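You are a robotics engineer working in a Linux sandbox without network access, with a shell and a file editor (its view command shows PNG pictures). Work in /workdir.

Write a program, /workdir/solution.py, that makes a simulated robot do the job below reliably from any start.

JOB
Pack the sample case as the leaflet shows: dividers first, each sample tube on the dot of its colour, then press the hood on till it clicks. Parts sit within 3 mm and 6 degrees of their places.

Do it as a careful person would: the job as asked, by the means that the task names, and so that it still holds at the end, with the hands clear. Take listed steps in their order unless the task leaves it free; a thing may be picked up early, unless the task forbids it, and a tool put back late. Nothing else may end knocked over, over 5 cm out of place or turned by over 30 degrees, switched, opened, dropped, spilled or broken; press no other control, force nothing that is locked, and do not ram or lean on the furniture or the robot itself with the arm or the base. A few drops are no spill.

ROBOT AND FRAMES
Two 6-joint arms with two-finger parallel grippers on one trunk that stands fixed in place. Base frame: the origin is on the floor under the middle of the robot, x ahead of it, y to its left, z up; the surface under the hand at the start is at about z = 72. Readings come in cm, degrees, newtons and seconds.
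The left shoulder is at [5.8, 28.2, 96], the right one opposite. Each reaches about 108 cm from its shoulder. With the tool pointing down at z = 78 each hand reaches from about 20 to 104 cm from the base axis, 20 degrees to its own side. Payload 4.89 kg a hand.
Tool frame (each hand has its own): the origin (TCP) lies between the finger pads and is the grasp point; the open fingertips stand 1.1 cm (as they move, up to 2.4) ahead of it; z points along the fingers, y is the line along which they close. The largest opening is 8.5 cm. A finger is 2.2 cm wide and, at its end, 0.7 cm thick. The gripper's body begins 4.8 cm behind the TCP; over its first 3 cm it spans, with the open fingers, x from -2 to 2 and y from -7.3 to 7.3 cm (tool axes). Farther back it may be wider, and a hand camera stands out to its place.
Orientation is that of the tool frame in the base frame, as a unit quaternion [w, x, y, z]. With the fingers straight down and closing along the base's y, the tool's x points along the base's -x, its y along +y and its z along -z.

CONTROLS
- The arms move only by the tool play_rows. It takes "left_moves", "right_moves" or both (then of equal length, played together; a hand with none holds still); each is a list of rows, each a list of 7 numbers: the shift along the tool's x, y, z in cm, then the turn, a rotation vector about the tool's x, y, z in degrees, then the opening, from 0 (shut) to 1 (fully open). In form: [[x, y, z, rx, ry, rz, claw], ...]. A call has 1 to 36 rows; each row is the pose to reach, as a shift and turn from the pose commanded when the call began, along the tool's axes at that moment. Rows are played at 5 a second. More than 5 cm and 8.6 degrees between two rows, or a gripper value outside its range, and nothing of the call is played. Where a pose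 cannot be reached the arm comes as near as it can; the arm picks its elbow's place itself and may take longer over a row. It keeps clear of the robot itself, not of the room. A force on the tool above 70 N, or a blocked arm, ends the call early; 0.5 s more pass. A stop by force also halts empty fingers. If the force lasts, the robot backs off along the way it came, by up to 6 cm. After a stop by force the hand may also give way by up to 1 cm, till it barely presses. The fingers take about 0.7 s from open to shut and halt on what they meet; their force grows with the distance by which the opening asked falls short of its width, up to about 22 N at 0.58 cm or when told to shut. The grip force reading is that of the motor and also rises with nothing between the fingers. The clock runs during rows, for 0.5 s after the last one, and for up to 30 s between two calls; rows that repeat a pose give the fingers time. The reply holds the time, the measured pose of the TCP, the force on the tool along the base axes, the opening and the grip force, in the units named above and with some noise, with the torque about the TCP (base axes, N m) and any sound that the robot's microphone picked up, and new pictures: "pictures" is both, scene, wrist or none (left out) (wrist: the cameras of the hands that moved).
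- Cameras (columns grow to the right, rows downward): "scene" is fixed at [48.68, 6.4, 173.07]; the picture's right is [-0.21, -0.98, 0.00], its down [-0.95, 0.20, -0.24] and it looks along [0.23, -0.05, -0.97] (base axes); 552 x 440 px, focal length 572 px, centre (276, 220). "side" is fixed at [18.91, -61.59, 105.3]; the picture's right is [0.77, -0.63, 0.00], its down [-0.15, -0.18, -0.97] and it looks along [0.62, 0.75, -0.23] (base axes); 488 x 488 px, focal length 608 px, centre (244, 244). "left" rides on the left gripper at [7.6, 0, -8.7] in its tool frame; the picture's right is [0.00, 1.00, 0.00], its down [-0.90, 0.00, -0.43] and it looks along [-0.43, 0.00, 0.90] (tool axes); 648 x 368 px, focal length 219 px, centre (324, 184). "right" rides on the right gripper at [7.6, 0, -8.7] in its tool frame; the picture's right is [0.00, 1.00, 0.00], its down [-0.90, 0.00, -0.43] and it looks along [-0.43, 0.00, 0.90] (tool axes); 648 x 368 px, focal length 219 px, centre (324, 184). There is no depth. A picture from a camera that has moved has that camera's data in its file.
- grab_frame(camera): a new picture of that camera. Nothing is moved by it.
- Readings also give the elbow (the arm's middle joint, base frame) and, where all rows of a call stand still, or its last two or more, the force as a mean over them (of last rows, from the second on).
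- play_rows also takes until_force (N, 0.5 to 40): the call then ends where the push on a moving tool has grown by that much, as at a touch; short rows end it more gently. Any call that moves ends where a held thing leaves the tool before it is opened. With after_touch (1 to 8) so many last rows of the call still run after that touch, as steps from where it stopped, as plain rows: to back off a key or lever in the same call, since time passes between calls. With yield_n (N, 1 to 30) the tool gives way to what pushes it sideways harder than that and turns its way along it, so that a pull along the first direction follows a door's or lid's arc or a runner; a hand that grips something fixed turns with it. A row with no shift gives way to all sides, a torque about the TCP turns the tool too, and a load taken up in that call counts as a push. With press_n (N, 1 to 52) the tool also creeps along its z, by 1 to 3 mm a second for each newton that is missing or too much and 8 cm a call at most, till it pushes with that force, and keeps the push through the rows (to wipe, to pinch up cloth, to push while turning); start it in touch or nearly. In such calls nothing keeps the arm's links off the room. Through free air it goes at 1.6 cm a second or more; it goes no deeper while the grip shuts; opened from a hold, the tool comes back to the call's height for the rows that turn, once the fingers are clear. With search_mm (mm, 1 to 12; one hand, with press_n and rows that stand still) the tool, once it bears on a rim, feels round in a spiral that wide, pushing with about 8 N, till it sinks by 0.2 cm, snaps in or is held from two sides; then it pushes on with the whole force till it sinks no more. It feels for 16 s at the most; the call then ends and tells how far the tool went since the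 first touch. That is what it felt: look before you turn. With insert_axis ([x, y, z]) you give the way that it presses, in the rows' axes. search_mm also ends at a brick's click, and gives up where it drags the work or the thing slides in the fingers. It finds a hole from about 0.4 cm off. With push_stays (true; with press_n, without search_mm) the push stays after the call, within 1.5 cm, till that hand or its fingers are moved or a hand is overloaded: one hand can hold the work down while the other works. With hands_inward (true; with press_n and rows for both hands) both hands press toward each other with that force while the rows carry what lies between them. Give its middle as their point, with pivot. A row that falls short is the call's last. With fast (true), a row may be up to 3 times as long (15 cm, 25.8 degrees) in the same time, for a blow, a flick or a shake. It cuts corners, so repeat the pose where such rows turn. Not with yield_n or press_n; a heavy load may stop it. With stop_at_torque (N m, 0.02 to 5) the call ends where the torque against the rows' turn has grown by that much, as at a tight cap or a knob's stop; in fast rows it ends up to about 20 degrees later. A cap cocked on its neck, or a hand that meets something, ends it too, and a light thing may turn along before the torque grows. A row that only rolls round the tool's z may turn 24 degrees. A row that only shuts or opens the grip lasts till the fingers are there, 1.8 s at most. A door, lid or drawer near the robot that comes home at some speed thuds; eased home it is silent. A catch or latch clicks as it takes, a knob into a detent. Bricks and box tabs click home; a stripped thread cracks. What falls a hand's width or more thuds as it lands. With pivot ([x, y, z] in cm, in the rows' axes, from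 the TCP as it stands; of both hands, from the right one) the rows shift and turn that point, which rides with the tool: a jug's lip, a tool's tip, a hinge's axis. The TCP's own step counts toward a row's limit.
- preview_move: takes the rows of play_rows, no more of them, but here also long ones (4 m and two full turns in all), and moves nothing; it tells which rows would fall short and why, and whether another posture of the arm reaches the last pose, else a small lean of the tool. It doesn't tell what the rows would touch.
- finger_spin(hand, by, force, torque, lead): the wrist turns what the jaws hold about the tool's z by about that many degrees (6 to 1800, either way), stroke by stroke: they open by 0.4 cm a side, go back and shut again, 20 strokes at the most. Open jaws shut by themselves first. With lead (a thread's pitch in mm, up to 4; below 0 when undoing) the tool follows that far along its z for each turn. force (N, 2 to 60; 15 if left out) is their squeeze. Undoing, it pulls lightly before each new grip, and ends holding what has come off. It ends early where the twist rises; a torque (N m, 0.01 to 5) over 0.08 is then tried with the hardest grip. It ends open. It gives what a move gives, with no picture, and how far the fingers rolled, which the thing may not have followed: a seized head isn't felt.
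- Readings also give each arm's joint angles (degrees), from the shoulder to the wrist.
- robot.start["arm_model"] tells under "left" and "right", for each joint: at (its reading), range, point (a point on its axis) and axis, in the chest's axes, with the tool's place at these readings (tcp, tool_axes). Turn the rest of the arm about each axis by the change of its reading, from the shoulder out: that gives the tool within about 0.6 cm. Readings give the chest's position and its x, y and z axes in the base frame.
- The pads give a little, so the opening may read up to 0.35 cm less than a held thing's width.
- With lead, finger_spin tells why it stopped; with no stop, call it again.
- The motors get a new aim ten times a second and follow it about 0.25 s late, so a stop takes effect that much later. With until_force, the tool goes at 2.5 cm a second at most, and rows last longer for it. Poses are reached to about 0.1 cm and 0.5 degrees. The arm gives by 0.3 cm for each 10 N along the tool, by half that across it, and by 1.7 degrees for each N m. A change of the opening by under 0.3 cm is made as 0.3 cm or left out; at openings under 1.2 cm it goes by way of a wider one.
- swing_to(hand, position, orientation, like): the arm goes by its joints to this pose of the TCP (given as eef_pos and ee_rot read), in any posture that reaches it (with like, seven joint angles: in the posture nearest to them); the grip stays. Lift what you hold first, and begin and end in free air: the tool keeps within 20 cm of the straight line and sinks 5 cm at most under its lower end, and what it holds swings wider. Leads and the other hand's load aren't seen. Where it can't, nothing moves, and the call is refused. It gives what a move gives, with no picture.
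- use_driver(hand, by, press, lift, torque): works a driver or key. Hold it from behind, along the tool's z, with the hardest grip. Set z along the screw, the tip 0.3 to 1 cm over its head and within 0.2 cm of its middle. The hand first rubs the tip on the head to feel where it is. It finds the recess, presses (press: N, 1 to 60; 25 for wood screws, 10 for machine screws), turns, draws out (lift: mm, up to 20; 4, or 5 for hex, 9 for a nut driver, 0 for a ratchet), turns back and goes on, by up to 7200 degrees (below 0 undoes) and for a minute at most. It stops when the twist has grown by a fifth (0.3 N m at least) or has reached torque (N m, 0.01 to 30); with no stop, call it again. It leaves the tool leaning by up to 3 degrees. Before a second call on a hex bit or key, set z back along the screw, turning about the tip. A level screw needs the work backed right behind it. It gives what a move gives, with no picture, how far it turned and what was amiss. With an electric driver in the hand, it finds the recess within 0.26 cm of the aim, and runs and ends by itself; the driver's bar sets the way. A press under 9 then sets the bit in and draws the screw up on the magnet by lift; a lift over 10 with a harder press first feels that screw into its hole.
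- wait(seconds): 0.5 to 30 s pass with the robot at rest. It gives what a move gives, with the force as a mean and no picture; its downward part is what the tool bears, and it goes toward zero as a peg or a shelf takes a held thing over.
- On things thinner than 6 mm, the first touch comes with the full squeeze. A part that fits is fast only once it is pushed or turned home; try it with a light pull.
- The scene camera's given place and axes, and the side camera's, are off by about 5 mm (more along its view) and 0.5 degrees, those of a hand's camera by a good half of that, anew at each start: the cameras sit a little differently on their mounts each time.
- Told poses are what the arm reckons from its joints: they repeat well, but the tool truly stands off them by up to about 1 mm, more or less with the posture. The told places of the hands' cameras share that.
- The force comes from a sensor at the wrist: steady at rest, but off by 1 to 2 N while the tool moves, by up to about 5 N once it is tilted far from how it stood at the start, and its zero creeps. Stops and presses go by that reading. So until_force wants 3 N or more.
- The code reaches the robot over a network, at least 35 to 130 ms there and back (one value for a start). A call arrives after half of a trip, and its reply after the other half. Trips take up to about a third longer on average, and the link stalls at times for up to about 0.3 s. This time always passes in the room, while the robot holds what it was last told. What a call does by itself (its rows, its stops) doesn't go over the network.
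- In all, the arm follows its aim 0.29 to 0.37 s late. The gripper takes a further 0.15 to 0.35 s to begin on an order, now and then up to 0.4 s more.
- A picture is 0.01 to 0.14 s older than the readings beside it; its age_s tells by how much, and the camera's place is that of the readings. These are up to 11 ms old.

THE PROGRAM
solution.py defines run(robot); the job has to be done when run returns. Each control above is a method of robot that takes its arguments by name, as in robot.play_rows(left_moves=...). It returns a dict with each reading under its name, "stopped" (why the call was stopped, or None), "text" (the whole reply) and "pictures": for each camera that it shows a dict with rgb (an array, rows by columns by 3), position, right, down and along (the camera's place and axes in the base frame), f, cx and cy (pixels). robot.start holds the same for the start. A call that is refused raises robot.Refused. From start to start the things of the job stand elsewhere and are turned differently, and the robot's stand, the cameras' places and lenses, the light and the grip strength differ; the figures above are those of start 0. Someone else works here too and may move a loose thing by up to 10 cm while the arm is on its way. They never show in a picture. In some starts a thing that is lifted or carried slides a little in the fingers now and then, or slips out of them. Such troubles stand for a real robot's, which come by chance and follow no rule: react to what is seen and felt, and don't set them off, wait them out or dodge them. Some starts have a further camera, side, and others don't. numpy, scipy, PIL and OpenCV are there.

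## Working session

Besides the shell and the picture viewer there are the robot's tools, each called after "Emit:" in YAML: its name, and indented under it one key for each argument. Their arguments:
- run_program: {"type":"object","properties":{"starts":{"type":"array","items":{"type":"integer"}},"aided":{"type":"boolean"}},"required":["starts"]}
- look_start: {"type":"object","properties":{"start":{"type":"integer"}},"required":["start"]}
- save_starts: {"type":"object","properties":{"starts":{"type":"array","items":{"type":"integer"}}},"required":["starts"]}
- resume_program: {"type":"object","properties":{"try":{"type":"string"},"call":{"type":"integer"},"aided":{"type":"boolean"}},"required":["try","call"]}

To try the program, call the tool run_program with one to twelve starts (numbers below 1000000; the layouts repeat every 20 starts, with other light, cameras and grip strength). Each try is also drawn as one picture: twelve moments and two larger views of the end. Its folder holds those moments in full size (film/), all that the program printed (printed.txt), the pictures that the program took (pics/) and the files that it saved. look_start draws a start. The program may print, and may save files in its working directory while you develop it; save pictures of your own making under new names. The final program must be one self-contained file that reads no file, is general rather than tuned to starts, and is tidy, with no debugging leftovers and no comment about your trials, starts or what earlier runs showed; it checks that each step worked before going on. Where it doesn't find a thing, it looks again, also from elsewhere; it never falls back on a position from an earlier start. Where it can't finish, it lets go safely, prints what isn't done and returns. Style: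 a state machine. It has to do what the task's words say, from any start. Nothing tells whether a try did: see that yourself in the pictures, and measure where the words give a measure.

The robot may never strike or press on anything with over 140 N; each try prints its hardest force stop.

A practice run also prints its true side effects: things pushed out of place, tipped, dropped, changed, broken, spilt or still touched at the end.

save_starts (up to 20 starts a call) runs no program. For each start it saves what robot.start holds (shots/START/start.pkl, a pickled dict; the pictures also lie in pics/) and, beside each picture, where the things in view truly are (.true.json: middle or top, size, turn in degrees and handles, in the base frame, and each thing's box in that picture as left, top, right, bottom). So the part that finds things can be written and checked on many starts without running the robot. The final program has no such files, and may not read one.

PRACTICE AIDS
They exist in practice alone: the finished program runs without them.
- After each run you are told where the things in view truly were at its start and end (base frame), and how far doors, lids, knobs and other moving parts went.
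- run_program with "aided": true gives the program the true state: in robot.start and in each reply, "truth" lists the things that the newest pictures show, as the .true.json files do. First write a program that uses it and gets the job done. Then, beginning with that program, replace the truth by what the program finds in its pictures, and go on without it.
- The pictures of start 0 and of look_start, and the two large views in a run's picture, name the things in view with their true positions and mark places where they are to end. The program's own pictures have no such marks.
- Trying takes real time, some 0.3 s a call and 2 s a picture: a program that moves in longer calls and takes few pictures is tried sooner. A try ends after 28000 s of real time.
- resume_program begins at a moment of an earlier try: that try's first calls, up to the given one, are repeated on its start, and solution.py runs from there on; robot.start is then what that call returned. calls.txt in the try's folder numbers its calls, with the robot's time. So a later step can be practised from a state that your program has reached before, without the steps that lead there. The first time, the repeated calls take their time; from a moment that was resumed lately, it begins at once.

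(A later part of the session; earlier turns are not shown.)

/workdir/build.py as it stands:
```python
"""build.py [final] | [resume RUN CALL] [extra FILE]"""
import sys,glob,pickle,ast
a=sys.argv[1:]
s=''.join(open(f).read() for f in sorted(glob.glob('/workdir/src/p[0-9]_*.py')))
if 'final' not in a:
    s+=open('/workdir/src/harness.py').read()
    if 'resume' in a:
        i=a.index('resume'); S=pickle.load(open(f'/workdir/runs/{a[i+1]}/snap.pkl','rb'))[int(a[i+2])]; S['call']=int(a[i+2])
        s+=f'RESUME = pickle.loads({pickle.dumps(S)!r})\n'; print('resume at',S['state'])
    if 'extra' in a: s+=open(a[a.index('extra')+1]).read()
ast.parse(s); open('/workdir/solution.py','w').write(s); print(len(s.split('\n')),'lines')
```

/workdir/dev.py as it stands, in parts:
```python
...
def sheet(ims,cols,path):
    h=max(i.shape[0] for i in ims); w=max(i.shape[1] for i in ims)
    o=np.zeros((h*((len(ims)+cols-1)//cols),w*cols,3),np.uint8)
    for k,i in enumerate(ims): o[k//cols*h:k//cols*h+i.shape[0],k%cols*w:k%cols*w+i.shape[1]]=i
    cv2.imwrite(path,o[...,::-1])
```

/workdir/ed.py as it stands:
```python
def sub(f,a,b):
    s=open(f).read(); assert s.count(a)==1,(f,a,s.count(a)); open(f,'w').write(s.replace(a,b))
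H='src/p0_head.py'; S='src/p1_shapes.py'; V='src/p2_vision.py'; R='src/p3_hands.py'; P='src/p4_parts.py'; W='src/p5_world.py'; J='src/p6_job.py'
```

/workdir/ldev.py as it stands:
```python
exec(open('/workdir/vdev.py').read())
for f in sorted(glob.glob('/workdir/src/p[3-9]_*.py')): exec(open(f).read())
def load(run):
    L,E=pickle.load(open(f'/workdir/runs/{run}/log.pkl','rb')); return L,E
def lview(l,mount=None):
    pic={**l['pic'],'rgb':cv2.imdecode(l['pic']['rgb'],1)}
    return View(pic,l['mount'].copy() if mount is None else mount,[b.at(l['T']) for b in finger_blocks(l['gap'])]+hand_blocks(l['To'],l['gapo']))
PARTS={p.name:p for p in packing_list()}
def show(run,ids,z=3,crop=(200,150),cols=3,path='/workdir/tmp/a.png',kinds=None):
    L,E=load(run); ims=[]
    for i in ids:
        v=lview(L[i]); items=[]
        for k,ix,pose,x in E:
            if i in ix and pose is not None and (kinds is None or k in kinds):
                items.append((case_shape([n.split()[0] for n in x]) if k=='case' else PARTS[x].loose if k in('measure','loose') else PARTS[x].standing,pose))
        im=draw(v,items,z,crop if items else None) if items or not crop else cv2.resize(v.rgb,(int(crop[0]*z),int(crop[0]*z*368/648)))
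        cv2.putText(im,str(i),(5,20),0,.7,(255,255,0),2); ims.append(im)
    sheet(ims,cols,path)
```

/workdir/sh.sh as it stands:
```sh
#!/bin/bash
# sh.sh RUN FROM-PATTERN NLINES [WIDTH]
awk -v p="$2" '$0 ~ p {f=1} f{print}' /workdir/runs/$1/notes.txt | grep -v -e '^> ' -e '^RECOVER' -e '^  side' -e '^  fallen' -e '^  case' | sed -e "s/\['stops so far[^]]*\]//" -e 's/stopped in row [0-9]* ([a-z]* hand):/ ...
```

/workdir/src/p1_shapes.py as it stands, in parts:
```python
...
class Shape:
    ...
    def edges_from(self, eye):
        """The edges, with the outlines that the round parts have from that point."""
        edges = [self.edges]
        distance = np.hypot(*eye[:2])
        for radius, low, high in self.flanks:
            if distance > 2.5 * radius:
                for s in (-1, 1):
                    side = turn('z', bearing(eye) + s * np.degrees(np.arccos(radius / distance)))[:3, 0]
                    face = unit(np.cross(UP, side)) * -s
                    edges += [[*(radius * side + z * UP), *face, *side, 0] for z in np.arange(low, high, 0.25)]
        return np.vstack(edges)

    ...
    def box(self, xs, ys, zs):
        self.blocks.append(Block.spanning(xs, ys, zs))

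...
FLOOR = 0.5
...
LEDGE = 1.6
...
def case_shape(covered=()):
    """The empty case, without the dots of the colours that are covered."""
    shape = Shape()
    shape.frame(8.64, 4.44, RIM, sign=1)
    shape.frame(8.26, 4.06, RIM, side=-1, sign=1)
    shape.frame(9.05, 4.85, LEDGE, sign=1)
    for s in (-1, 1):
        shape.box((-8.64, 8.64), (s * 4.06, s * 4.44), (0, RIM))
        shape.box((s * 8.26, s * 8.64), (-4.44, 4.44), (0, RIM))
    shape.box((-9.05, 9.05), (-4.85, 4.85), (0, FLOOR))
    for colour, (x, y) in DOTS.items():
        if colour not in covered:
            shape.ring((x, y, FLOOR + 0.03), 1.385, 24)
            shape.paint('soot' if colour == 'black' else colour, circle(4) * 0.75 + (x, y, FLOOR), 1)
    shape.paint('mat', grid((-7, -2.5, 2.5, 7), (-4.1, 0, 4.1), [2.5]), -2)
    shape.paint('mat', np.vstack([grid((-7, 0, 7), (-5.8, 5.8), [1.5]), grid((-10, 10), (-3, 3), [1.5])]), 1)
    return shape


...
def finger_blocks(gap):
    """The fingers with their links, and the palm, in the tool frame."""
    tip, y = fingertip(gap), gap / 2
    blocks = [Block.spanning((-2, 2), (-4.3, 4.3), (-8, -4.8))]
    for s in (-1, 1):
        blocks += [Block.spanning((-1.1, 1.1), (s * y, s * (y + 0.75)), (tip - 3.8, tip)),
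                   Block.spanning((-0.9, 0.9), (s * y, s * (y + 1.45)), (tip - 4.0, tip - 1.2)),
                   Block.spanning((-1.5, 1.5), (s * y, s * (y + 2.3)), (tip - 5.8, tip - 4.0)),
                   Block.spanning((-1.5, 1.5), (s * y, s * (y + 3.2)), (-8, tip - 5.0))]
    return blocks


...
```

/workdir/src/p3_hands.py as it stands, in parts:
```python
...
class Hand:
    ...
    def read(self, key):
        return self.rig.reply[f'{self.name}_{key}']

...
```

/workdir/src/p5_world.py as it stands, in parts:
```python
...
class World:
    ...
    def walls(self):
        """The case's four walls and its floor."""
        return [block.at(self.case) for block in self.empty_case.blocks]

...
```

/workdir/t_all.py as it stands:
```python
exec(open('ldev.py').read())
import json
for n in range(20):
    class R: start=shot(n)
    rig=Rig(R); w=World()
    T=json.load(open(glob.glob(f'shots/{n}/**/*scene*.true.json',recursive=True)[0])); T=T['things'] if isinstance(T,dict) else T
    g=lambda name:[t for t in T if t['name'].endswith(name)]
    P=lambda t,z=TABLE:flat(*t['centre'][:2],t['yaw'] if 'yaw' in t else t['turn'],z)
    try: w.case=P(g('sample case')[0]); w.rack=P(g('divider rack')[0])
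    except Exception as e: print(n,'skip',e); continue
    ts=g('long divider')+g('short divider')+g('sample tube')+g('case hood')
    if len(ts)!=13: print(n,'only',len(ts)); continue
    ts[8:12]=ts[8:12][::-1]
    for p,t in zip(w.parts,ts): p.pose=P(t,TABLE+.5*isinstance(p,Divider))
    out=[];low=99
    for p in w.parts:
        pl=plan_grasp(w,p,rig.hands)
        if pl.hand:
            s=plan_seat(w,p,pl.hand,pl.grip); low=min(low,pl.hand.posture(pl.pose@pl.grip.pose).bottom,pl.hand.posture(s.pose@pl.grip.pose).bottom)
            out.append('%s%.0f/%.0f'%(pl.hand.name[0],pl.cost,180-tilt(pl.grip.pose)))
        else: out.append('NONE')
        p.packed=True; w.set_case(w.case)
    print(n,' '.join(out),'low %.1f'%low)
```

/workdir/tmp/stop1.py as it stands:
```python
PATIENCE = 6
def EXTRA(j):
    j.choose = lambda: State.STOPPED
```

```bash
cd /workdir && grep -h -A4 '^PICK.*divider' runs/02[34]_*/notes.txt runs/02[78]*/notes.txt | grep 'gap [23]\.[3-9]' | sed -e 's/stopped in//' -e 's/(.* hand).*//' | cut -c1-120 | head -24; cat > tmp/x.py <<'EOF'
exec(open('/workdir/ldev.py').read())
L,E=load('028_start144'); ims=[]
ids=[i for i,l in enumerate(L) if l['state']=='pick']
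for i in ids[:2]:
    v=lview(L[i]); im=cv2.resize(v.rgb[120:368,130:520],None,fx=2,fy=2,interpolation=cv2.INTER_CUBIC); ims.append(im)
sheet(ims,2,'/workdir/tmp/a.png')
EOF
python tmp/x.py
```

```text
   #169 l [ 63.06 -19.69  75.55] F [0.3, -0.4, 1.8] T [0.11, 0.01, 0.01] gap 3.44  row 10 
   #46 l [ 62.6  -17.16  75.56] F [0.5, 0.2, 0.7] T [-0.01, 0.04, 0.0] gap 3.44  row 10 
   #234 r [68.27 10.1  77.45] F [-0.1, -0.1, 0.9] T [0.0, -0.01, 0.02] gap 3.45  row 10 
   #286 l [74.85 -2.3  75.6 ] F [-0.3, 0.1, 0.7] T [0.01, -0.06, 0.0] gap 3.36  row 10 
   #338 l [69.8 -5.9 75.5] F [0.3, 0.3, 0.7] T [-0.03, 0.03, 0.0] gap 3.39  row 10 
   #139 r [ 78.53 -15.42  75.57] F [0.1, -0.1, 0.9] T [-0.02, -0.04, 0.0] gap 3.4  row 10 
   #194 r [49.21  1.57 74.36] F [-1.0, -0.1, 1.6] T [0.03, -0.1, -0.03] gap 3.36  row 10 
   #249 r [ 80.42 -16.25  75.51] F [-2.8, 0.3, 5.2] T [-0.07, -0.03, -0.06] gap 3.44  row 10 
   #46 r [60.64 -8.48 74.81] F [0.2, -0.4, 0.8] T [0.07, 0.01, -0.01] gap 3.39  row 10 
   #170 r [62.5  -8.4  75.53] F [0.6, 0.5, 2.0] T [-0.07, 0.08, 0.03] gap 3.46  row 10 
   #84 l [78.06 -8.73 74.21] F [0.5, 0.0, 0.7] T [0.01, 0.09, 0.01] gap 3.36  row 10 
   #140 l [77.77 -6.97 74.22] F [0.6, 0.2, 1.4] T [-0.03, 0.09, 0.02] gap 3.44  row 10 
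   #83 r [55.38  0.08 77.45] F [0.8, 0.7, -0.6] T [-0.14, 0.05, -0.02] gap 3.39  row 7 
   #97 l [55.63  0.08 77.53] F [0.9, 0.8, 0.8] T [-0.06, 0.02, -0.04] gap 3.44  row 7 
   #111 r [55.47 -0.04 77.44] F [0.8, 0.3, 0.2] T [-0.04, 0.1, -0.03] gap 3.39  row 7 
   #169 r [ 60.56 -12.72  74.74] F [0.0, 0.3, 0.7] T [-0.04, 0.02, 0.0] gap 3.36  row 10 
   #183 r [ 59.08 -12.58  74.36] F [-0.2, -0.2, 1.2] T [-0.01, 0.01, 0.0] gap 3.36  row 10 
   #46 r [66.37 -9.42 77.34] F [0.7, 0.3, 0.9] T [-0.02, 0.08, 0.02] gap 3.4  row 10 
   #48 r [72.67  0.85 74.3 ] F [0.6, -0.2, 0.5] T [0.0, 0.14, 0.01] gap 3.4  row 10 
   #72 r [66.12 -0.78 75.5 ] F [0.5, -0.2, 0.4] T [0.03, 0.09, 0.03] gap 2.97  row 7 
   #83 r [74.74  0.38 75.99] F [-0.2, -0.3, -0.4] T [0.01, -0.07, 0.03] gap 2.99  row 6 
   #94 r [75.26  0.48 76.35] F [0.8, -0.3, -0.6] T [0.04, 0.09, 0.02] gap 2.99  row 4 
   #71 r [66.53 -0.01 74.88] F [0.9, 0.2, 0.3] T [-0.05, 0.13, 0.02] gap 3.37  row 9 
   #84 r [64.34 -0.34 74.86] F [1.1, 0.5, 0.4] T [-0.09, 0.15, 0.02] gap 3.37  row 9 
```

View /workdir/tmp/a.png

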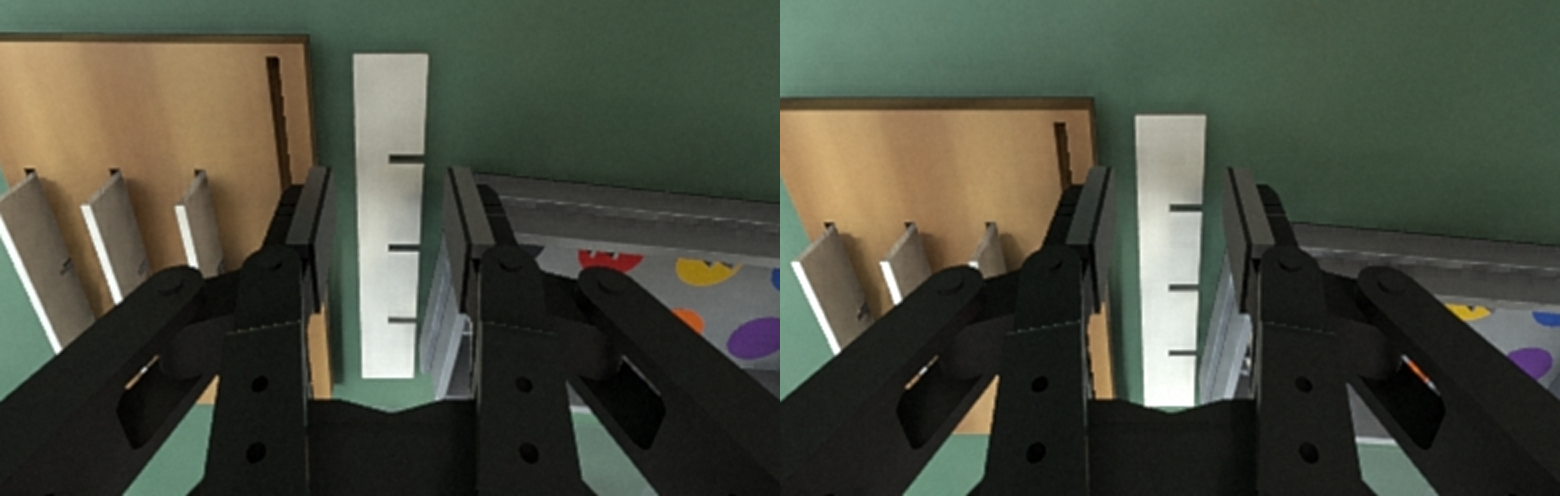

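```bash
cd /workdir && python - <<'EOF'
exec(open('ed.py').read())
sub(S,'''(tip - 4.0, tip - 1.2)),''','''(tip - 4.0, tip - 0.55)),''')
sub(S,'''    shape.box((-9.05, 9.05), (-4.85, 4.85), (0, FLOOR))
''','''    for s in (-1, 1):
        shape.box((-9.05, 9.05), (s * 4.44, s * 4.85), (0, LEDGE))
        shape.box((s * 8.64, s * 9.05), (-4.44, 4.44), (0, LEDGE))
    shape.box((-8.26, 8.26), (-4.06, 4.06), (0, FLOOR))
''')
sub(W,'''"""The case's four walls and its floor."""''','''"""The case's four walls, then its ledge and its floor."""''')
EOF
python t_all.py 2>&1 | tail -8; python build.py resume 027_start144 51 extra tmp/stop1.py
```

```text
12 r0/0 r1/0 r1/0 r1/0 l0/0 l0/0 l0/0 l0/0 l0/0 l0/0 l0/0 l0/0 l1/0 low 93.8
13 skip list index out of range
14 r1/0 r1/0 r1/0 r0/0 l0/0 l0/0 l0/0 l0/0 l0/0 l0/0 l0/0 l0/0 l2/0 low 93.8
15 skip list index out of range
16 r1/0 r0/0 r1/0 l1/0 l0/0 l0/0 l0/0 l0/0 l0/0 l0/0 l0/0 l0/0 l1/0 low 93.8
17 skip list index out of range
18 r0/0 r1/0 r1/0 r1/0 l0/0 l2/8 l0/0 l0/0 l0/8 l0/0 l1/8 l3/16 r7/30 low 92.6
19 skip list index out of range
resume at seek
1967 lines
```

Emit:
resume_program:
  try: "027_start144"
  call: 51
  aided: true

```text
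start 144: the program ran to its end; ended at 340 s after 50 calls; force stops 0; side effects: none; picture: runs/029_start144/film.png
truly, at the start (base frame, cm): sample case middle [71.8, 11.8, 73.5], turned 91.0 degrees; long divider middle [71.6, -3.0, 73.7], turned 8.0 degrees; short divider middle [72.9, -11.9, 73.7], turned 8.0 degrees; short divider middle [72.5, -9.0, 73.7], turned 8.0 degrees; short divider middle [72.0, -6.0, 73.7], turned 8.0 degrees; sample tube middle [50.7, 27.1, 75.3], turned 85.0 degrees; sample tube middle [60.4, 33.3, 75.3], turned -53.0 degrees; sample tube middle [77.7, 27.9, 75.3], turned 150.0 degrees; sample tube middle [68.3, 34.0, 75.3], turned 155.0 degrees; sample tube middle [92.9, 38.8, 75.3], turned 14.0 degrees; sample tube middle [68.8, 28.2, 75.3], turned -180.0 degrees; sample tube middle [76.3, 34.4, 75.3], turned 156.0 degrees; sample tube middle [88.3, 22.8, 75.3], turned -143.0 degrees; case hood middle [86.5, 9.7, 76.1], turned -90.0 degrees; divider rack middle [72.3, -7.5, 72.6], turned 8.0 degrees; thumb nut middle [72.0, 40.7, 72.8], turned 0.0 degrees
truly, at the end (base frame, cm): sample case middle [71.8, 11.8, 73.5], turned 92.0 degrees; long divider middle [71.8, 11.8, 73.7], turned -88.0 degrees; short divider middle [72.9, -11.9, 73.7], turned 8.0 degrees; short divider middle [72.5, -9.0, 73.7], turned 8.0 degrees; short divider middle [72.0, -6.0, 73.7], turned 8.0 degrees; sample tube middle [50.7, 27.1, 75.3], turned 85.0 degrees; sample tube middle [60.4, 33.3, 75.3], turned -53.0 degrees; sample tube middle [77.7, 27.9, 75.3], turned 150.0 degrees; sample tube middle [68.3, 34.0, 75.3], turned 155.0 degrees; sample tube middle [92.9, 38.8, 75.3], turned 14.0 degrees; sample tube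 middle [68.8, 28.2, 75.3], turned -180.0 degrees; sample tube middle [76.3, 34.4, 75.3], turned 156.0 degrees; sample tube middle [88.3, 22.8, 75.3], turned -143.0 degrees; case hood middle [86.5, 9.7, 76.1], turned -90.0 degrees; divider rack middle [72.3, -7.5, 72.6], turned 8.0 degrees; thumb nut middle [72.0, 40.7, 72.8], turned 0.0 degrees
nudge long divider: it had to be moved clear first
calls 101 pics 21 cpu 54 t 340
```

```bash
cd /workdir && ./sh.sh 029_start144 'NUDGE' 60 150 | grep -e '#' -e TROUBLE -e 'plan' -e find | sed 's/\[[0-9, ]*\] .*err/err/' | head -24
```

```text
NUDGE long right #56 t=202
   #59 l [71.32 -0.68 74.72] F [-0.2, 0.3, 1.3] gap 0.0  force was asked; the commande []
   #60 l [71.32 -0.68 74.7 ] F [-0.8, 0.9, 4.6] gap 0.0  []
   #61 l [66.87 -1.34 74.71] F [1.7, 0.8, 3.2] gap 0.0  []
TROUBLE it had to be moved clear first
SEEK long left #62 t=244
  find long err[-0.04 -0.01  0.02] tilt 89.9/90 LOOSE
LOCATE long left #66 t=256
  plan ('right', 'cost 23.4 slant 0 width 2.5', False)
  find long err[-0.03  0.01 -0.01] tilt 90.1/90 LOOSE
PICK long right #69 t=273
  plan ('right', 'cost 24.7 slant 0 width 2.5', False)
   #73 r [60.25 -2.33 74.28] F [1.6, -0.4, 1.0] gap 3.43  force was asked; the command []
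HAND_OVER long right #75 t=294
CARRY long left #87 t=313
INSERT long left #89 t=320
   #97 l [71.85 11.4  76.1 ] F [-0.2, 1.0, 0.8] gap 0.29  force was asked; the commanded []
CHECK long left #97 t=335
```

```bash
cd /workdir && ls && wc -l src/*.py && cat build.py
```

```text
ba0.py
ba1.py
ba2.py
build.py
colstat.py
dev.py
dsum.py
ed.py
fitdims.py
ldev.py
lib0.py
mkdrop.sh
nn.sh
old
pics
proto_core.py
proto_run.py
runs
sh.sh
shots
solution.py
src
start0
summ.py
summ2.py
t_all.py
t_cache.py
t_fall.py
t_fall2.py
t_hold.py
t_hood.py
t_notch.py
t_plan.py
t_side.py
t_start.py
t_survey.py
t_tubes.py
t_view.py
tmp
vdev.py
  120 src/harness.py
   97 src/p0_head.py
  248 src/p1_shapes.py
  329 src/p2_vision.py
  194 src/p3_hands.py
  182 src/p4_parts.py
  326 src/p5_world.py
  466 src/p6_job.py
 1962 total
"""build.py [final] | [resume RUN CALL] [extra FILE]"""
import sys,glob,pickle,ast
a=sys.argv[1:]
s=''.join(open(f).read() for f in sorted(glob.glob('/workdir/src/p[0-9]_*.py')))
if 'final' not in a:
    s+=open('/workdir/src/harness.py').read()
    if 'resume' in a:
        i=a.index('resume'); S=pickle.load(open(f'/workdir/runs/{a[i+1]}/snap.pkl','rb'))[int(a[i+2])]; S['call']=int(a[i+2])
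        s+=f'RESUME = pickle.loads({pickle.dumps(S)!r})\n'; print('resume at',S['state'])
    if 'extra' in a: s+=open(a[a.index('extra')+1]).read()
ast.parse(s); open('/workdir/solution.py','w').write(s); print(len(s.split('\n')),'lines')
```

```bash
cd /workdir && cat src/p6_job.py
```

```text
# ---------------------------------------------------------------- the job

PATIENCE = 10                                  # setbacks with one part, before it is given up
BOTH_SIDES = ((-8, 16), (-8, -16))             # pitch and roll of the hand for each picture
ALL_ROUND = ((-4, 25), (-24, 0), (-4, -25))


class State(Enum):
    CALIBRATE = auto()
    SURVEY = auto()
    CHOOSE = auto()
    LOCATE = auto()
    SEEK = auto()
    NUDGE = auto()
    PICK = auto()
    HAND_OVER = auto()
    CARRY = auto()
    INSERT = auto()
    CHECK = auto()
    INSPECT = auto()
    PRESS = auto()
    RECOVER = auto()
    PUT_BACK = auto()
    GIVE_UP = auto()
    SET_DOWN = auto()
    FINISH = auto()
    STOPPED = auto()


WAY_OUT = {State.GIVE_UP: State.SET_DOWN, State.SET_DOWN: State.FINISH, State.FINISH: State.STOPPED}


class Job:
    """The state machine. Each state is the method of its name, which returns the next state."""

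    def __init__(self, robot):
        self.rig, self.world = Rig(robot), World()
        self.uncalibrated = list(self.rig.hands)
        self.part = None                 # the part in work
        self.hand = self.rig.hands[1]    # the hand that works on it
        self.grip = None                 # how the hand holds it; None while it doesn't
        self.origin = None               # the tool's pose where it was picked up
        self.setbacks = 0                # since the last part went in
        self.retries = 0                 # since the hand took hold

    def run(self):
        state = State.CALIBRATE
        while state is not State.STOPPED:
            try:
                state = getattr(self, state.name.lower())()
            except Trouble as trouble:
                print(f'{state.name.lower()} {self.part.name if self.part else "camera"}: {trouble}')
                self.setbacks += 1
                remedy = State.PUT_BACK if isinstance(trouble, Misfit) else State.RECOVER
                state = WAY_OUT.get(state, remedy if self.setbacks < PATIENCE else State.GIVE_UP)

    # -- looking round

    def overview(self, hand):
        """Pictures of the table from high up, on this hand's side; from other places after each setback."""
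        hand.take_turn()
        y, z = 6 + hand.side * (16, 26, 8)[self.setbacks % 3], TABLE + (29, 24)[self.setbacks % 2]
        stands = ((44, 0), (60, 0), (78, 10)) if self.setbacks else ((56, 0), (78, 10))
        return [hand.look(flat(x, y, 0, z) @ DOWN @ turn('y', -lean), FULL_OPENING) for x, lean in stands]

    def panorama(self):
        """Pictures of the whole table, and the middle of what they show."""
        views = [view for hand in self.rig.hands[::-1] for view in self.overview(hand)]
        self.world.find_case(views, 40)
        return views, np.mean([place(view.camera()) for view in views], axis=0) + (12, 0, 0)

    def look_round(self, hand, point, distance, yaw, slants):
        """Pictures of a point from several sides."""
        hand.take_turn()
        return [hand.look(hand.viewpoint(point, distance, yaw, *slant), FULL_OPENING) for slant in slants]

    def calibrate(self):
        """Learn where a hand's camera truly sits, from pictures of the case."""
        hand, world = self.uncalibrated[0], self.world
        hand.mount[:] = 0
        shape = world.case_shape()

        def seeming_pose(views, centre, radius):
            found = search(shape, seeds_around(centre, radius, 0.9, range(0, 360, 9)), views, UNCALIBRATED)
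            if not found or found[0].edges < 0.55 or found[0].paint < 0.35:
                raise Trouble('the case is not in sight')
            return found[0].pose

        pose = seeming_pose(self.overview(hand), place(hand.pose) - (8, 0, 0), 42)
        poses, views = [], []
        for stand in ((32, 0, 0, 0), (21, -75, 0, 0), (22, -30, 0, 28), (22, 0, -25, 0), (22, 30, 0, -28), (21, 75, 0, 0)):
            views.append(hand.look(hand.viewpoint(place(pose), *stand)))
            pose = seeming_pose(views[-1:], place(pose), 13)
            poses.append(pose)
        pose, share = calibrate(shape, poses, views)
        if share < 0.6:
            raise Trouble('the pictures of the case disagree')
        world.set_case(pose)
        self.uncalibrated.pop(0)
        return State.CALIBRATE if self.uncalibrated else State.SURVEY

    def survey(self):
        """Note where everything is."""
        views, centre = self.panorama()
        for part in self.world.parts:
            self.world.find(part, views, centre, 48, fallen=False, doubt=0.4)
        self.setbacks = 0
        return State.CHOOSE

    def choose(self):
        """Go on to the next part; the dividers, and then the tubes, are first looked over together."""
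        parts = self.world.parts
        self.part = next((part for part in parts if not part.packed), None)
        if self.part is None:
            return State.FINISH
        if any(part.packed and not part.inspected and type(part) is not type(self.part) for part in parts):
            return State.INSPECT
        return State.SEEK if self.part.pose is None else State.LOCATE

    def seek(self):
        """Look for a lost part: with each hand around where it was last seen, then all over the table."""
        part, world = self.part, self.world
        spot = None if part.pose is None else np.r_[part.middle()[:2], TABLE + 2]
        part.pose = None
        if spot is not None and len(part.misses) % 3 < 2:
            for hand in sorted(self.rig.hands, key=lambda hand: norm(hand.base - spot)):
                if hand.side * spot[1] > -15:
                    views = self.look_round(hand, spot, 28, 0, ALL_ROUND)
                    world.find_case(views)
                    if world.find(part, views, spot, part.stray, doubt=0.15):
                        return State.LOCATE
        if not world.find(part, *self.panorama(), 48, doubt=0.4):
            raise Trouble('it is nowhere in sight')
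        return State.LOCATE

    # -- taking a part

    def locate(self):
        """Look at the part from close by, till it is seen where the hand expects it."""
        part, world = self.part, self.world
        for _ in range(3):
            plan = plan_grasp(world, part, (self.hand, self.hand.other))
            expected = part.middle()
            hand = self.hand = plan.hand or min(self.rig.hands, key=lambda hand: norm(hand.base - expected))
            yaw = -hand.posture(plan.pose @ plan.grip.pose).roll if plan.hand else 0
            views = self.look_round(hand, expected, 21, yaw, ALL_ROUND if self.setbacks else BOTH_SIDES)
            if not world.find(part, views, expected, 13):
                part.misses.append(expected)
                raise Trouble('it is not where it was')
            if norm(part.middle() - expected) < 3:
                break
        if part.sits_in(world.case) and (part is not world.hood or self.rig.clicked):
            part.inspected = True
            return self.done()
        return State.PICK

    def nudge(self):
        """Shift a part that no grip fits."""
        part = self.part
        part.fumbles = []
        (_, hand, _, tool), way, leans = plan_nudge(self.world, part, self.rig.hands)
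        if hand is None or part.shape is not part.loose:
            part.misses.append(part.middle())
            raise Trouble('no hand can get at it')
        self.hand = hand
        hand.take_turn()
        hand.travel(raised(tool, CLEAR_HEIGHT - lowest(hand_blocks(tool, 0))), 0)
        touched = hand.feel(raised(tool, 0 if leans else -0.6))
        if leans:
            hand.go(raised(hand.aim, 0.3 * touched))
            hand.feel(way @ hand.aim)
        elif touched:
            hand.push(5)
            hand.go(way @ hand.aim, pace=0.25, press_n=5)
        raise Trouble('it had to be moved clear first')

    def pick(self):
        part, world = self.part, self.world
        _, hand, grip, pose = plan_grasp(world, part, (self.hand, self.hand.other))
        if hand is None or len(part.fumbles) > 1 and not grip.final:
            return State.NUDGE
        if part.home is None:
            part.home = flat(*part.middle()[:2], bearing(pose[:, 0]))
        self.hand, part.pose = hand, pose
        part.fumbles.append(grip.tool(pose))
        hand.take_turn()
        ready = grip.tool(part.pose, 3)
        hand.travel(raised(ready, max(CLEAR_HEIGHT - lowest(hand_blocks(ready, grip.opening)), 0)), grip.opening)
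        if hand.feel(ready, hold=2, pictures='wrist'):
            raise Trouble('something is in the way')
        if not world.refine(part, [hand.view(self.rig.reply['pictures'][hand.name])]):
            raise Trouble('it is no longer there')
        self.take(hand, grip)
        self.origin = hand.pose
        part.misses, part.fumbles = [], []
        if isinstance(part, Divider) and grip.final and world.in_case(part.middle()):
            hand.feel(grip.tool(part.levelled()), force=8, pace=0.3)    # askew, it would bind in a notch
        return State.CARRY if grip.final else State.HAND_OVER

    def take(self, hand, grip):
        """Close a hand on the part. One that lies flat is pinched with the fingertips down on what it lies on."""
        part = self.part
        pinch = isinstance(part, Divider) and grip.width > 1
        hand.go(grip.tool(part.pose, 2.6))
        hand.feel(grip.tool(part.pose, -0.35 if pinch else 0), pace=0.3 if pinch else 0.5)
        if norm(place(hand.pose) - place(grip.tool(part.pose))) > 0.5:
            raise Trouble('the fingers met something')
        if pinch:
            hand.go(hand.aim @ move(z=fingertip(grip.opening) - fingertip(grip.width)))
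        hand.grip(0)
        if not hand.holds(grip.width):
            hand.grip(grip.opening)
            raise Trouble('the fingers missed it')
        self.hand, self.grip, self.retries = hand, grip, 0
        part.shape = part.loose
        self.check_hold()

    def check_hold(self):
        self.part.pose = self.hand.pose @ inv(self.grip.pose)
        if not self.hand.holds(self.grip.width):
            raise Trouble('it is not in the fingers')

    def lift(self):
        self.hand.other.park()
        self.hand.rise([block.at(inv(self.grip.pose)) for block in self.part.shape.blocks], pace=1.5)
        self.check_hold()

    def see_hold(self, views):
        """See how the part truly sits in the fingers; tells whether that could be made out."""
        part, spread = self.part, self.grip.slide()
        others = self.world.blocks(part, glass=False)
        starts = [part.pose, climb(part.shape, part.pose, views, spread, others)]
        best = max((Sighting(part.shape, start, views, spread, others) for start in starts),
                   key=lambda sighting: sighting.edges)
        if best.edges > 0.4:
            part.pose, self.grip = best.pose, self.grip._replace(pose=inv(best.pose) @ self.hand.pose)
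        return best.edges > 0.4

    def hand_over(self):
        """Pass a fallen part to the other hand, which takes it the way it has to go in."""
        part, giver = self.part, self.hand
        self.lift()
        _, taker, grip, pose = plan_hand_over(self.world, part, giver, self.grip)
        if taker is None:
            raise Trouble('the other hand can not take it over')
        giver.go(placed(giver.aim, (*place(giver.aim)[:2], pose[2, 3])), pace=3)
        giver.travel(pose @ self.grip.pose, pace=3)
        for distance in (12, 4):
            views = [taker.look(grip.tool(part.pose if distance < 12 else pose, distance), grip.opening), giver.look()]
            self.check_hold()
            if not self.see_hold(views):
                raise Trouble('it can not be made out in the fingers')
        held = self.grip
        self.take(taker, grip)
        giver.grip(held.opening)
        giver.go(giver.aim @ move(z=-8), pace=2)
        return State.CARRY

    # -- putting it in

    def above_seat(self, height):
        """The tool's pose that holds the part so high over its seat, the same way round as it is now."""
        return raised(nearest(self.part.seats(self.world.case), self.part.pose) @ self.grip.pose, height)

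    def height(self):
        """How high the held part is over its seat."""
        return self.hand.pose[2, 3] - self.above_seat(0)[2, 3]

    def carry(self):
        """Bring the part over its seat, following the case if that has been moved."""
        part, hand, world = self.part, self.hand, self.world
        for _ in range(3):
            self.lift()
            seat = plan_seat(world, part, hand, self.grip).pose
            if seat is None:
                raise Trouble('its seat is out of reach')
            view = hand.look(raised(seat @ self.grip.pose, CLEAR_HEIGHT - seat[2, 3]), pace=3)
            self.check_hold()
            moved = world.find_case([view])
            if moved is None:
                raise Trouble('the case is not in sight')
            if moved < 1:
                return State.INSERT
        raise Trouble('the case does not stay in one place')

    def side_view(self, point):
        """A pose for the free hand from which it sees a point slantwise, along the line on which the fingers close."""
        hand, other = self.hand, self.hand.other
        busy = hand_blocks(hand.pose, hand.gap) + self.part.blocks()
        options = []
        for azimuth, distance in itertools.product(range(40, 149, 12), (27, 30, 34, 40)):
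            lens = (flat(*point[:2], other.side * (azimuth - 90), point[2]) @ turn('x', -53 * other.side)
                    @ move(z=distance))
            tool = lens @ turn('x', 33 * other.side) @ DOWN @ turn('y', 10) @ move(*-np.array(LENS))
            askew = 1 - abs(unit(place(lens)[:2] - point[:2]) @ hand.pose[:2, 1])
            options.append((other.effort(tool) + 6 * askew + distance / 6 + RANDOM.uniform(0, self.setbacks), tool))
        for cost, tool in sorted(options, key=lambda option: option[0]):
            blocks = hand_blocks(tool, 0)
            if np.isfinite(cost) and lowest(blocks) > CLEAR_HEIGHT and room(blocks, busy) > 2.9:
                return tool
        raise Trouble('the free hand finds no place to look from')

    def both_views(self):
        """What the two hands see of the case, which has to be where it was."""
        views = [self.hand.look(self.hand.aim), self.hand.other.look()]
        moved = self.world.find_case(views)
        if moved is None or moved > 1:
            raise Trouble('the case is not where it was')
        self.world.align(views)
        return views

    def aim_from(self, height):
        """Stop a little over a height, see how the part hangs there, and set it right."""
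        if self.hand.feel(self.above_seat(height + 0.7), hold=1):
            raise Trouble('something is in the way')
        self.check_hold()
        self.see_hold(self.both_views())
        self.hand.go(self.above_seat(height + 0.5), hold=1)

    def lower(self):
        """Let the part down by feel; tells whether it came to rest in its seat.

        Where it catches on an edge it is jiggled, or eased up and set down a little aside.
        """
        part, hand = self.part, self.hand
        axes = part.pose[:3, :2].T
        for jiggle, aside in ((0, 0), (0.18, 0), (0, (1, 1)), (0, (-1, -1)), (0, (1, -1)), (0, (-1, 1)), (0.3, 0)):
            shift = move(*0.11 * np.multiply(aside, (1, 1)) @ axes)
            if jiggle:
                hand.jiggle(axes, jiggle)
            if aside:
                hand.follow([raised(hand.aim, 0.3)] + 2 * [shift @ self.above_seat(self.height() + 0.3)])
            touched = any(hand.feel(shift @ self.above_seat(height), pace=pace)
                          for height, pace in ((part.entry - 0.5, 0.15), (-0.4, 0.3)) if height < self.height() - 0.1)
            self.check_hold()
            if self.height() < part.slack:
                return touched
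        return False

    def insert(self):
        part, hand = self.part, self.hand
        hand.other.travel(self.side_view(apply(self.world.case @ part.seat, 5 * UP)), 0)
        if part.hover > part.entry:
            self.aim_from(part.hover)
        for _ in range(3):
            self.aim_from(part.entry)
            if self.lower():
                return State.PRESS if part is self.world.hood else State.CHECK
            hand.go(self.above_seat(part.entry + 1), pace=1)
        raise Misfit('it does not go in')

    def let_go(self):
        self.hand.grip(min(self.grip.width + 1.2, FULL_OPENING))
        self.grip = None
        self.hand.rise()

    def check(self):
        """Let go, and look whether the part sits in its place."""
        self.let_go()
        if not self.world.confirm(self.part, self.both_views()):
            raise Trouble('it does not sit right')
        return self.done()

    def done(self):
        print(f'packed the {self.part.name}')
        self.part.packed, self.part.shape = True, self.part.standing
        self.setbacks = 0
        return State.CHOOSE

    def inspect(self):
        """Look over the packed parts before the next kind goes in; one that is amiss is taken up again."""
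        world = self.world
        views = self.look_round(self.hand, apply(world.case, 3 * UP), 22, 0, ((-8, 12), (-8, -12)))
        if world.find_case(views) is None:
            raise Trouble('the case is not in sight')
        for part in world.parts:
            if part.packed and not part.inspected:
                part.packed = part.inspected = world.confirm(part, views)
        return State.CHOOSE

    def press(self):
        """Press the hood down, harder by steps, till it clicks."""
        for force in (8, 14, 20, 27, 34, 42, 50):
            if not self.rig.clicked:
                self.hand.push(force)
        self.hand.push(2)
        if not self.rig.clicked or self.height() > 0.4:
            raise Trouble('it does not click')
        self.let_go()
        return self.done()

    # -- when something has gone wrong

    def holding(self):
        if self.grip and not self.hand.holds(self.grip.width):
            self.part.pose, self.grip = self.hand.pose @ inv(self.grip.pose), None
        return self.grip is not None

    def recover(self):
        """Get clear. A lost part is sought; with one still held, the case is. After some tries it is taken anew."""
        hand, world = self.hand, self.world
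        if not self.holding():
            for each in (hand, hand.other):
                each.rise()
            if self.uncalibrated:
                return State.CALIBRATE
            return State.SEEK if self.part else State.SURVEY
        if not self.grip.final:
            hand.other.go(hand.other.aim @ move(z=-6), pace=2)
        self.retries += 1
        if self.retries == 3:
            return State.PUT_BACK
        if not self.grip.final:
            return State.HAND_OVER
        self.lift()
        views = [hand.look(hand.viewpoint(place(world.case), 34), pace=3)]
        self.check_hold()
        views.append(hand.other.look(self.side_view(apply(world.case, 5 * UP)), 0))
        world.find_case(views, 20)
        return State.CARRY

    def take_back(self):
        """Bring the held part over the place where it first stood or, if it isn't held upright, where it lay."""
        part, hand = self.part, self.hand
        self.lift()
        tools = [self.grip.tool(part.home @ turn('z', yaw)) for yaw in part.twins] if self.grip.final else [self.origin]
        hand.travel(min((raised(tool, hand.aim[2, 3] - tool[2, 3]) for tool in tools), key=hand.effort), pace=3)
        self.check_hold()

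    def put_down(self):
        """Lower the held part till it rests on something, and let go."""
        try:
            self.hand.feel(raised(self.hand.aim, TABLE - 0.3 - lowest(self.part.blocks())))
        finally:
            self.part.pose = self.hand.pose @ inv(self.grip.pose)
            self.let_go()

    def put_back(self):
        """Set the held part down, to take it anew once the ones last packed have been looked over."""
        self.take_back()
        self.put_down()
        packed = [part for part in self.world.parts if part.packed]
        for part in packed:
            part.inspected = type(part) is not type(packed[-1])
        return State.INSPECT

    def give_up(self):
        if self.holding():
            self.take_back()
        return State.SET_DOWN

    def set_down(self):
        if self.holding():
            self.put_down()
        return State.FINISH

    def finish(self):
        missing = [part.name for part in self.world.parts if not part.packed]
        print('Not done: ' + ', '.join(missing) if missing else 'The case is packed and shut.')
        for hand in self.rig.hands:
            hand.park()
        return State.STOPPED


def run(robot):
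    Job(robot).run()
```

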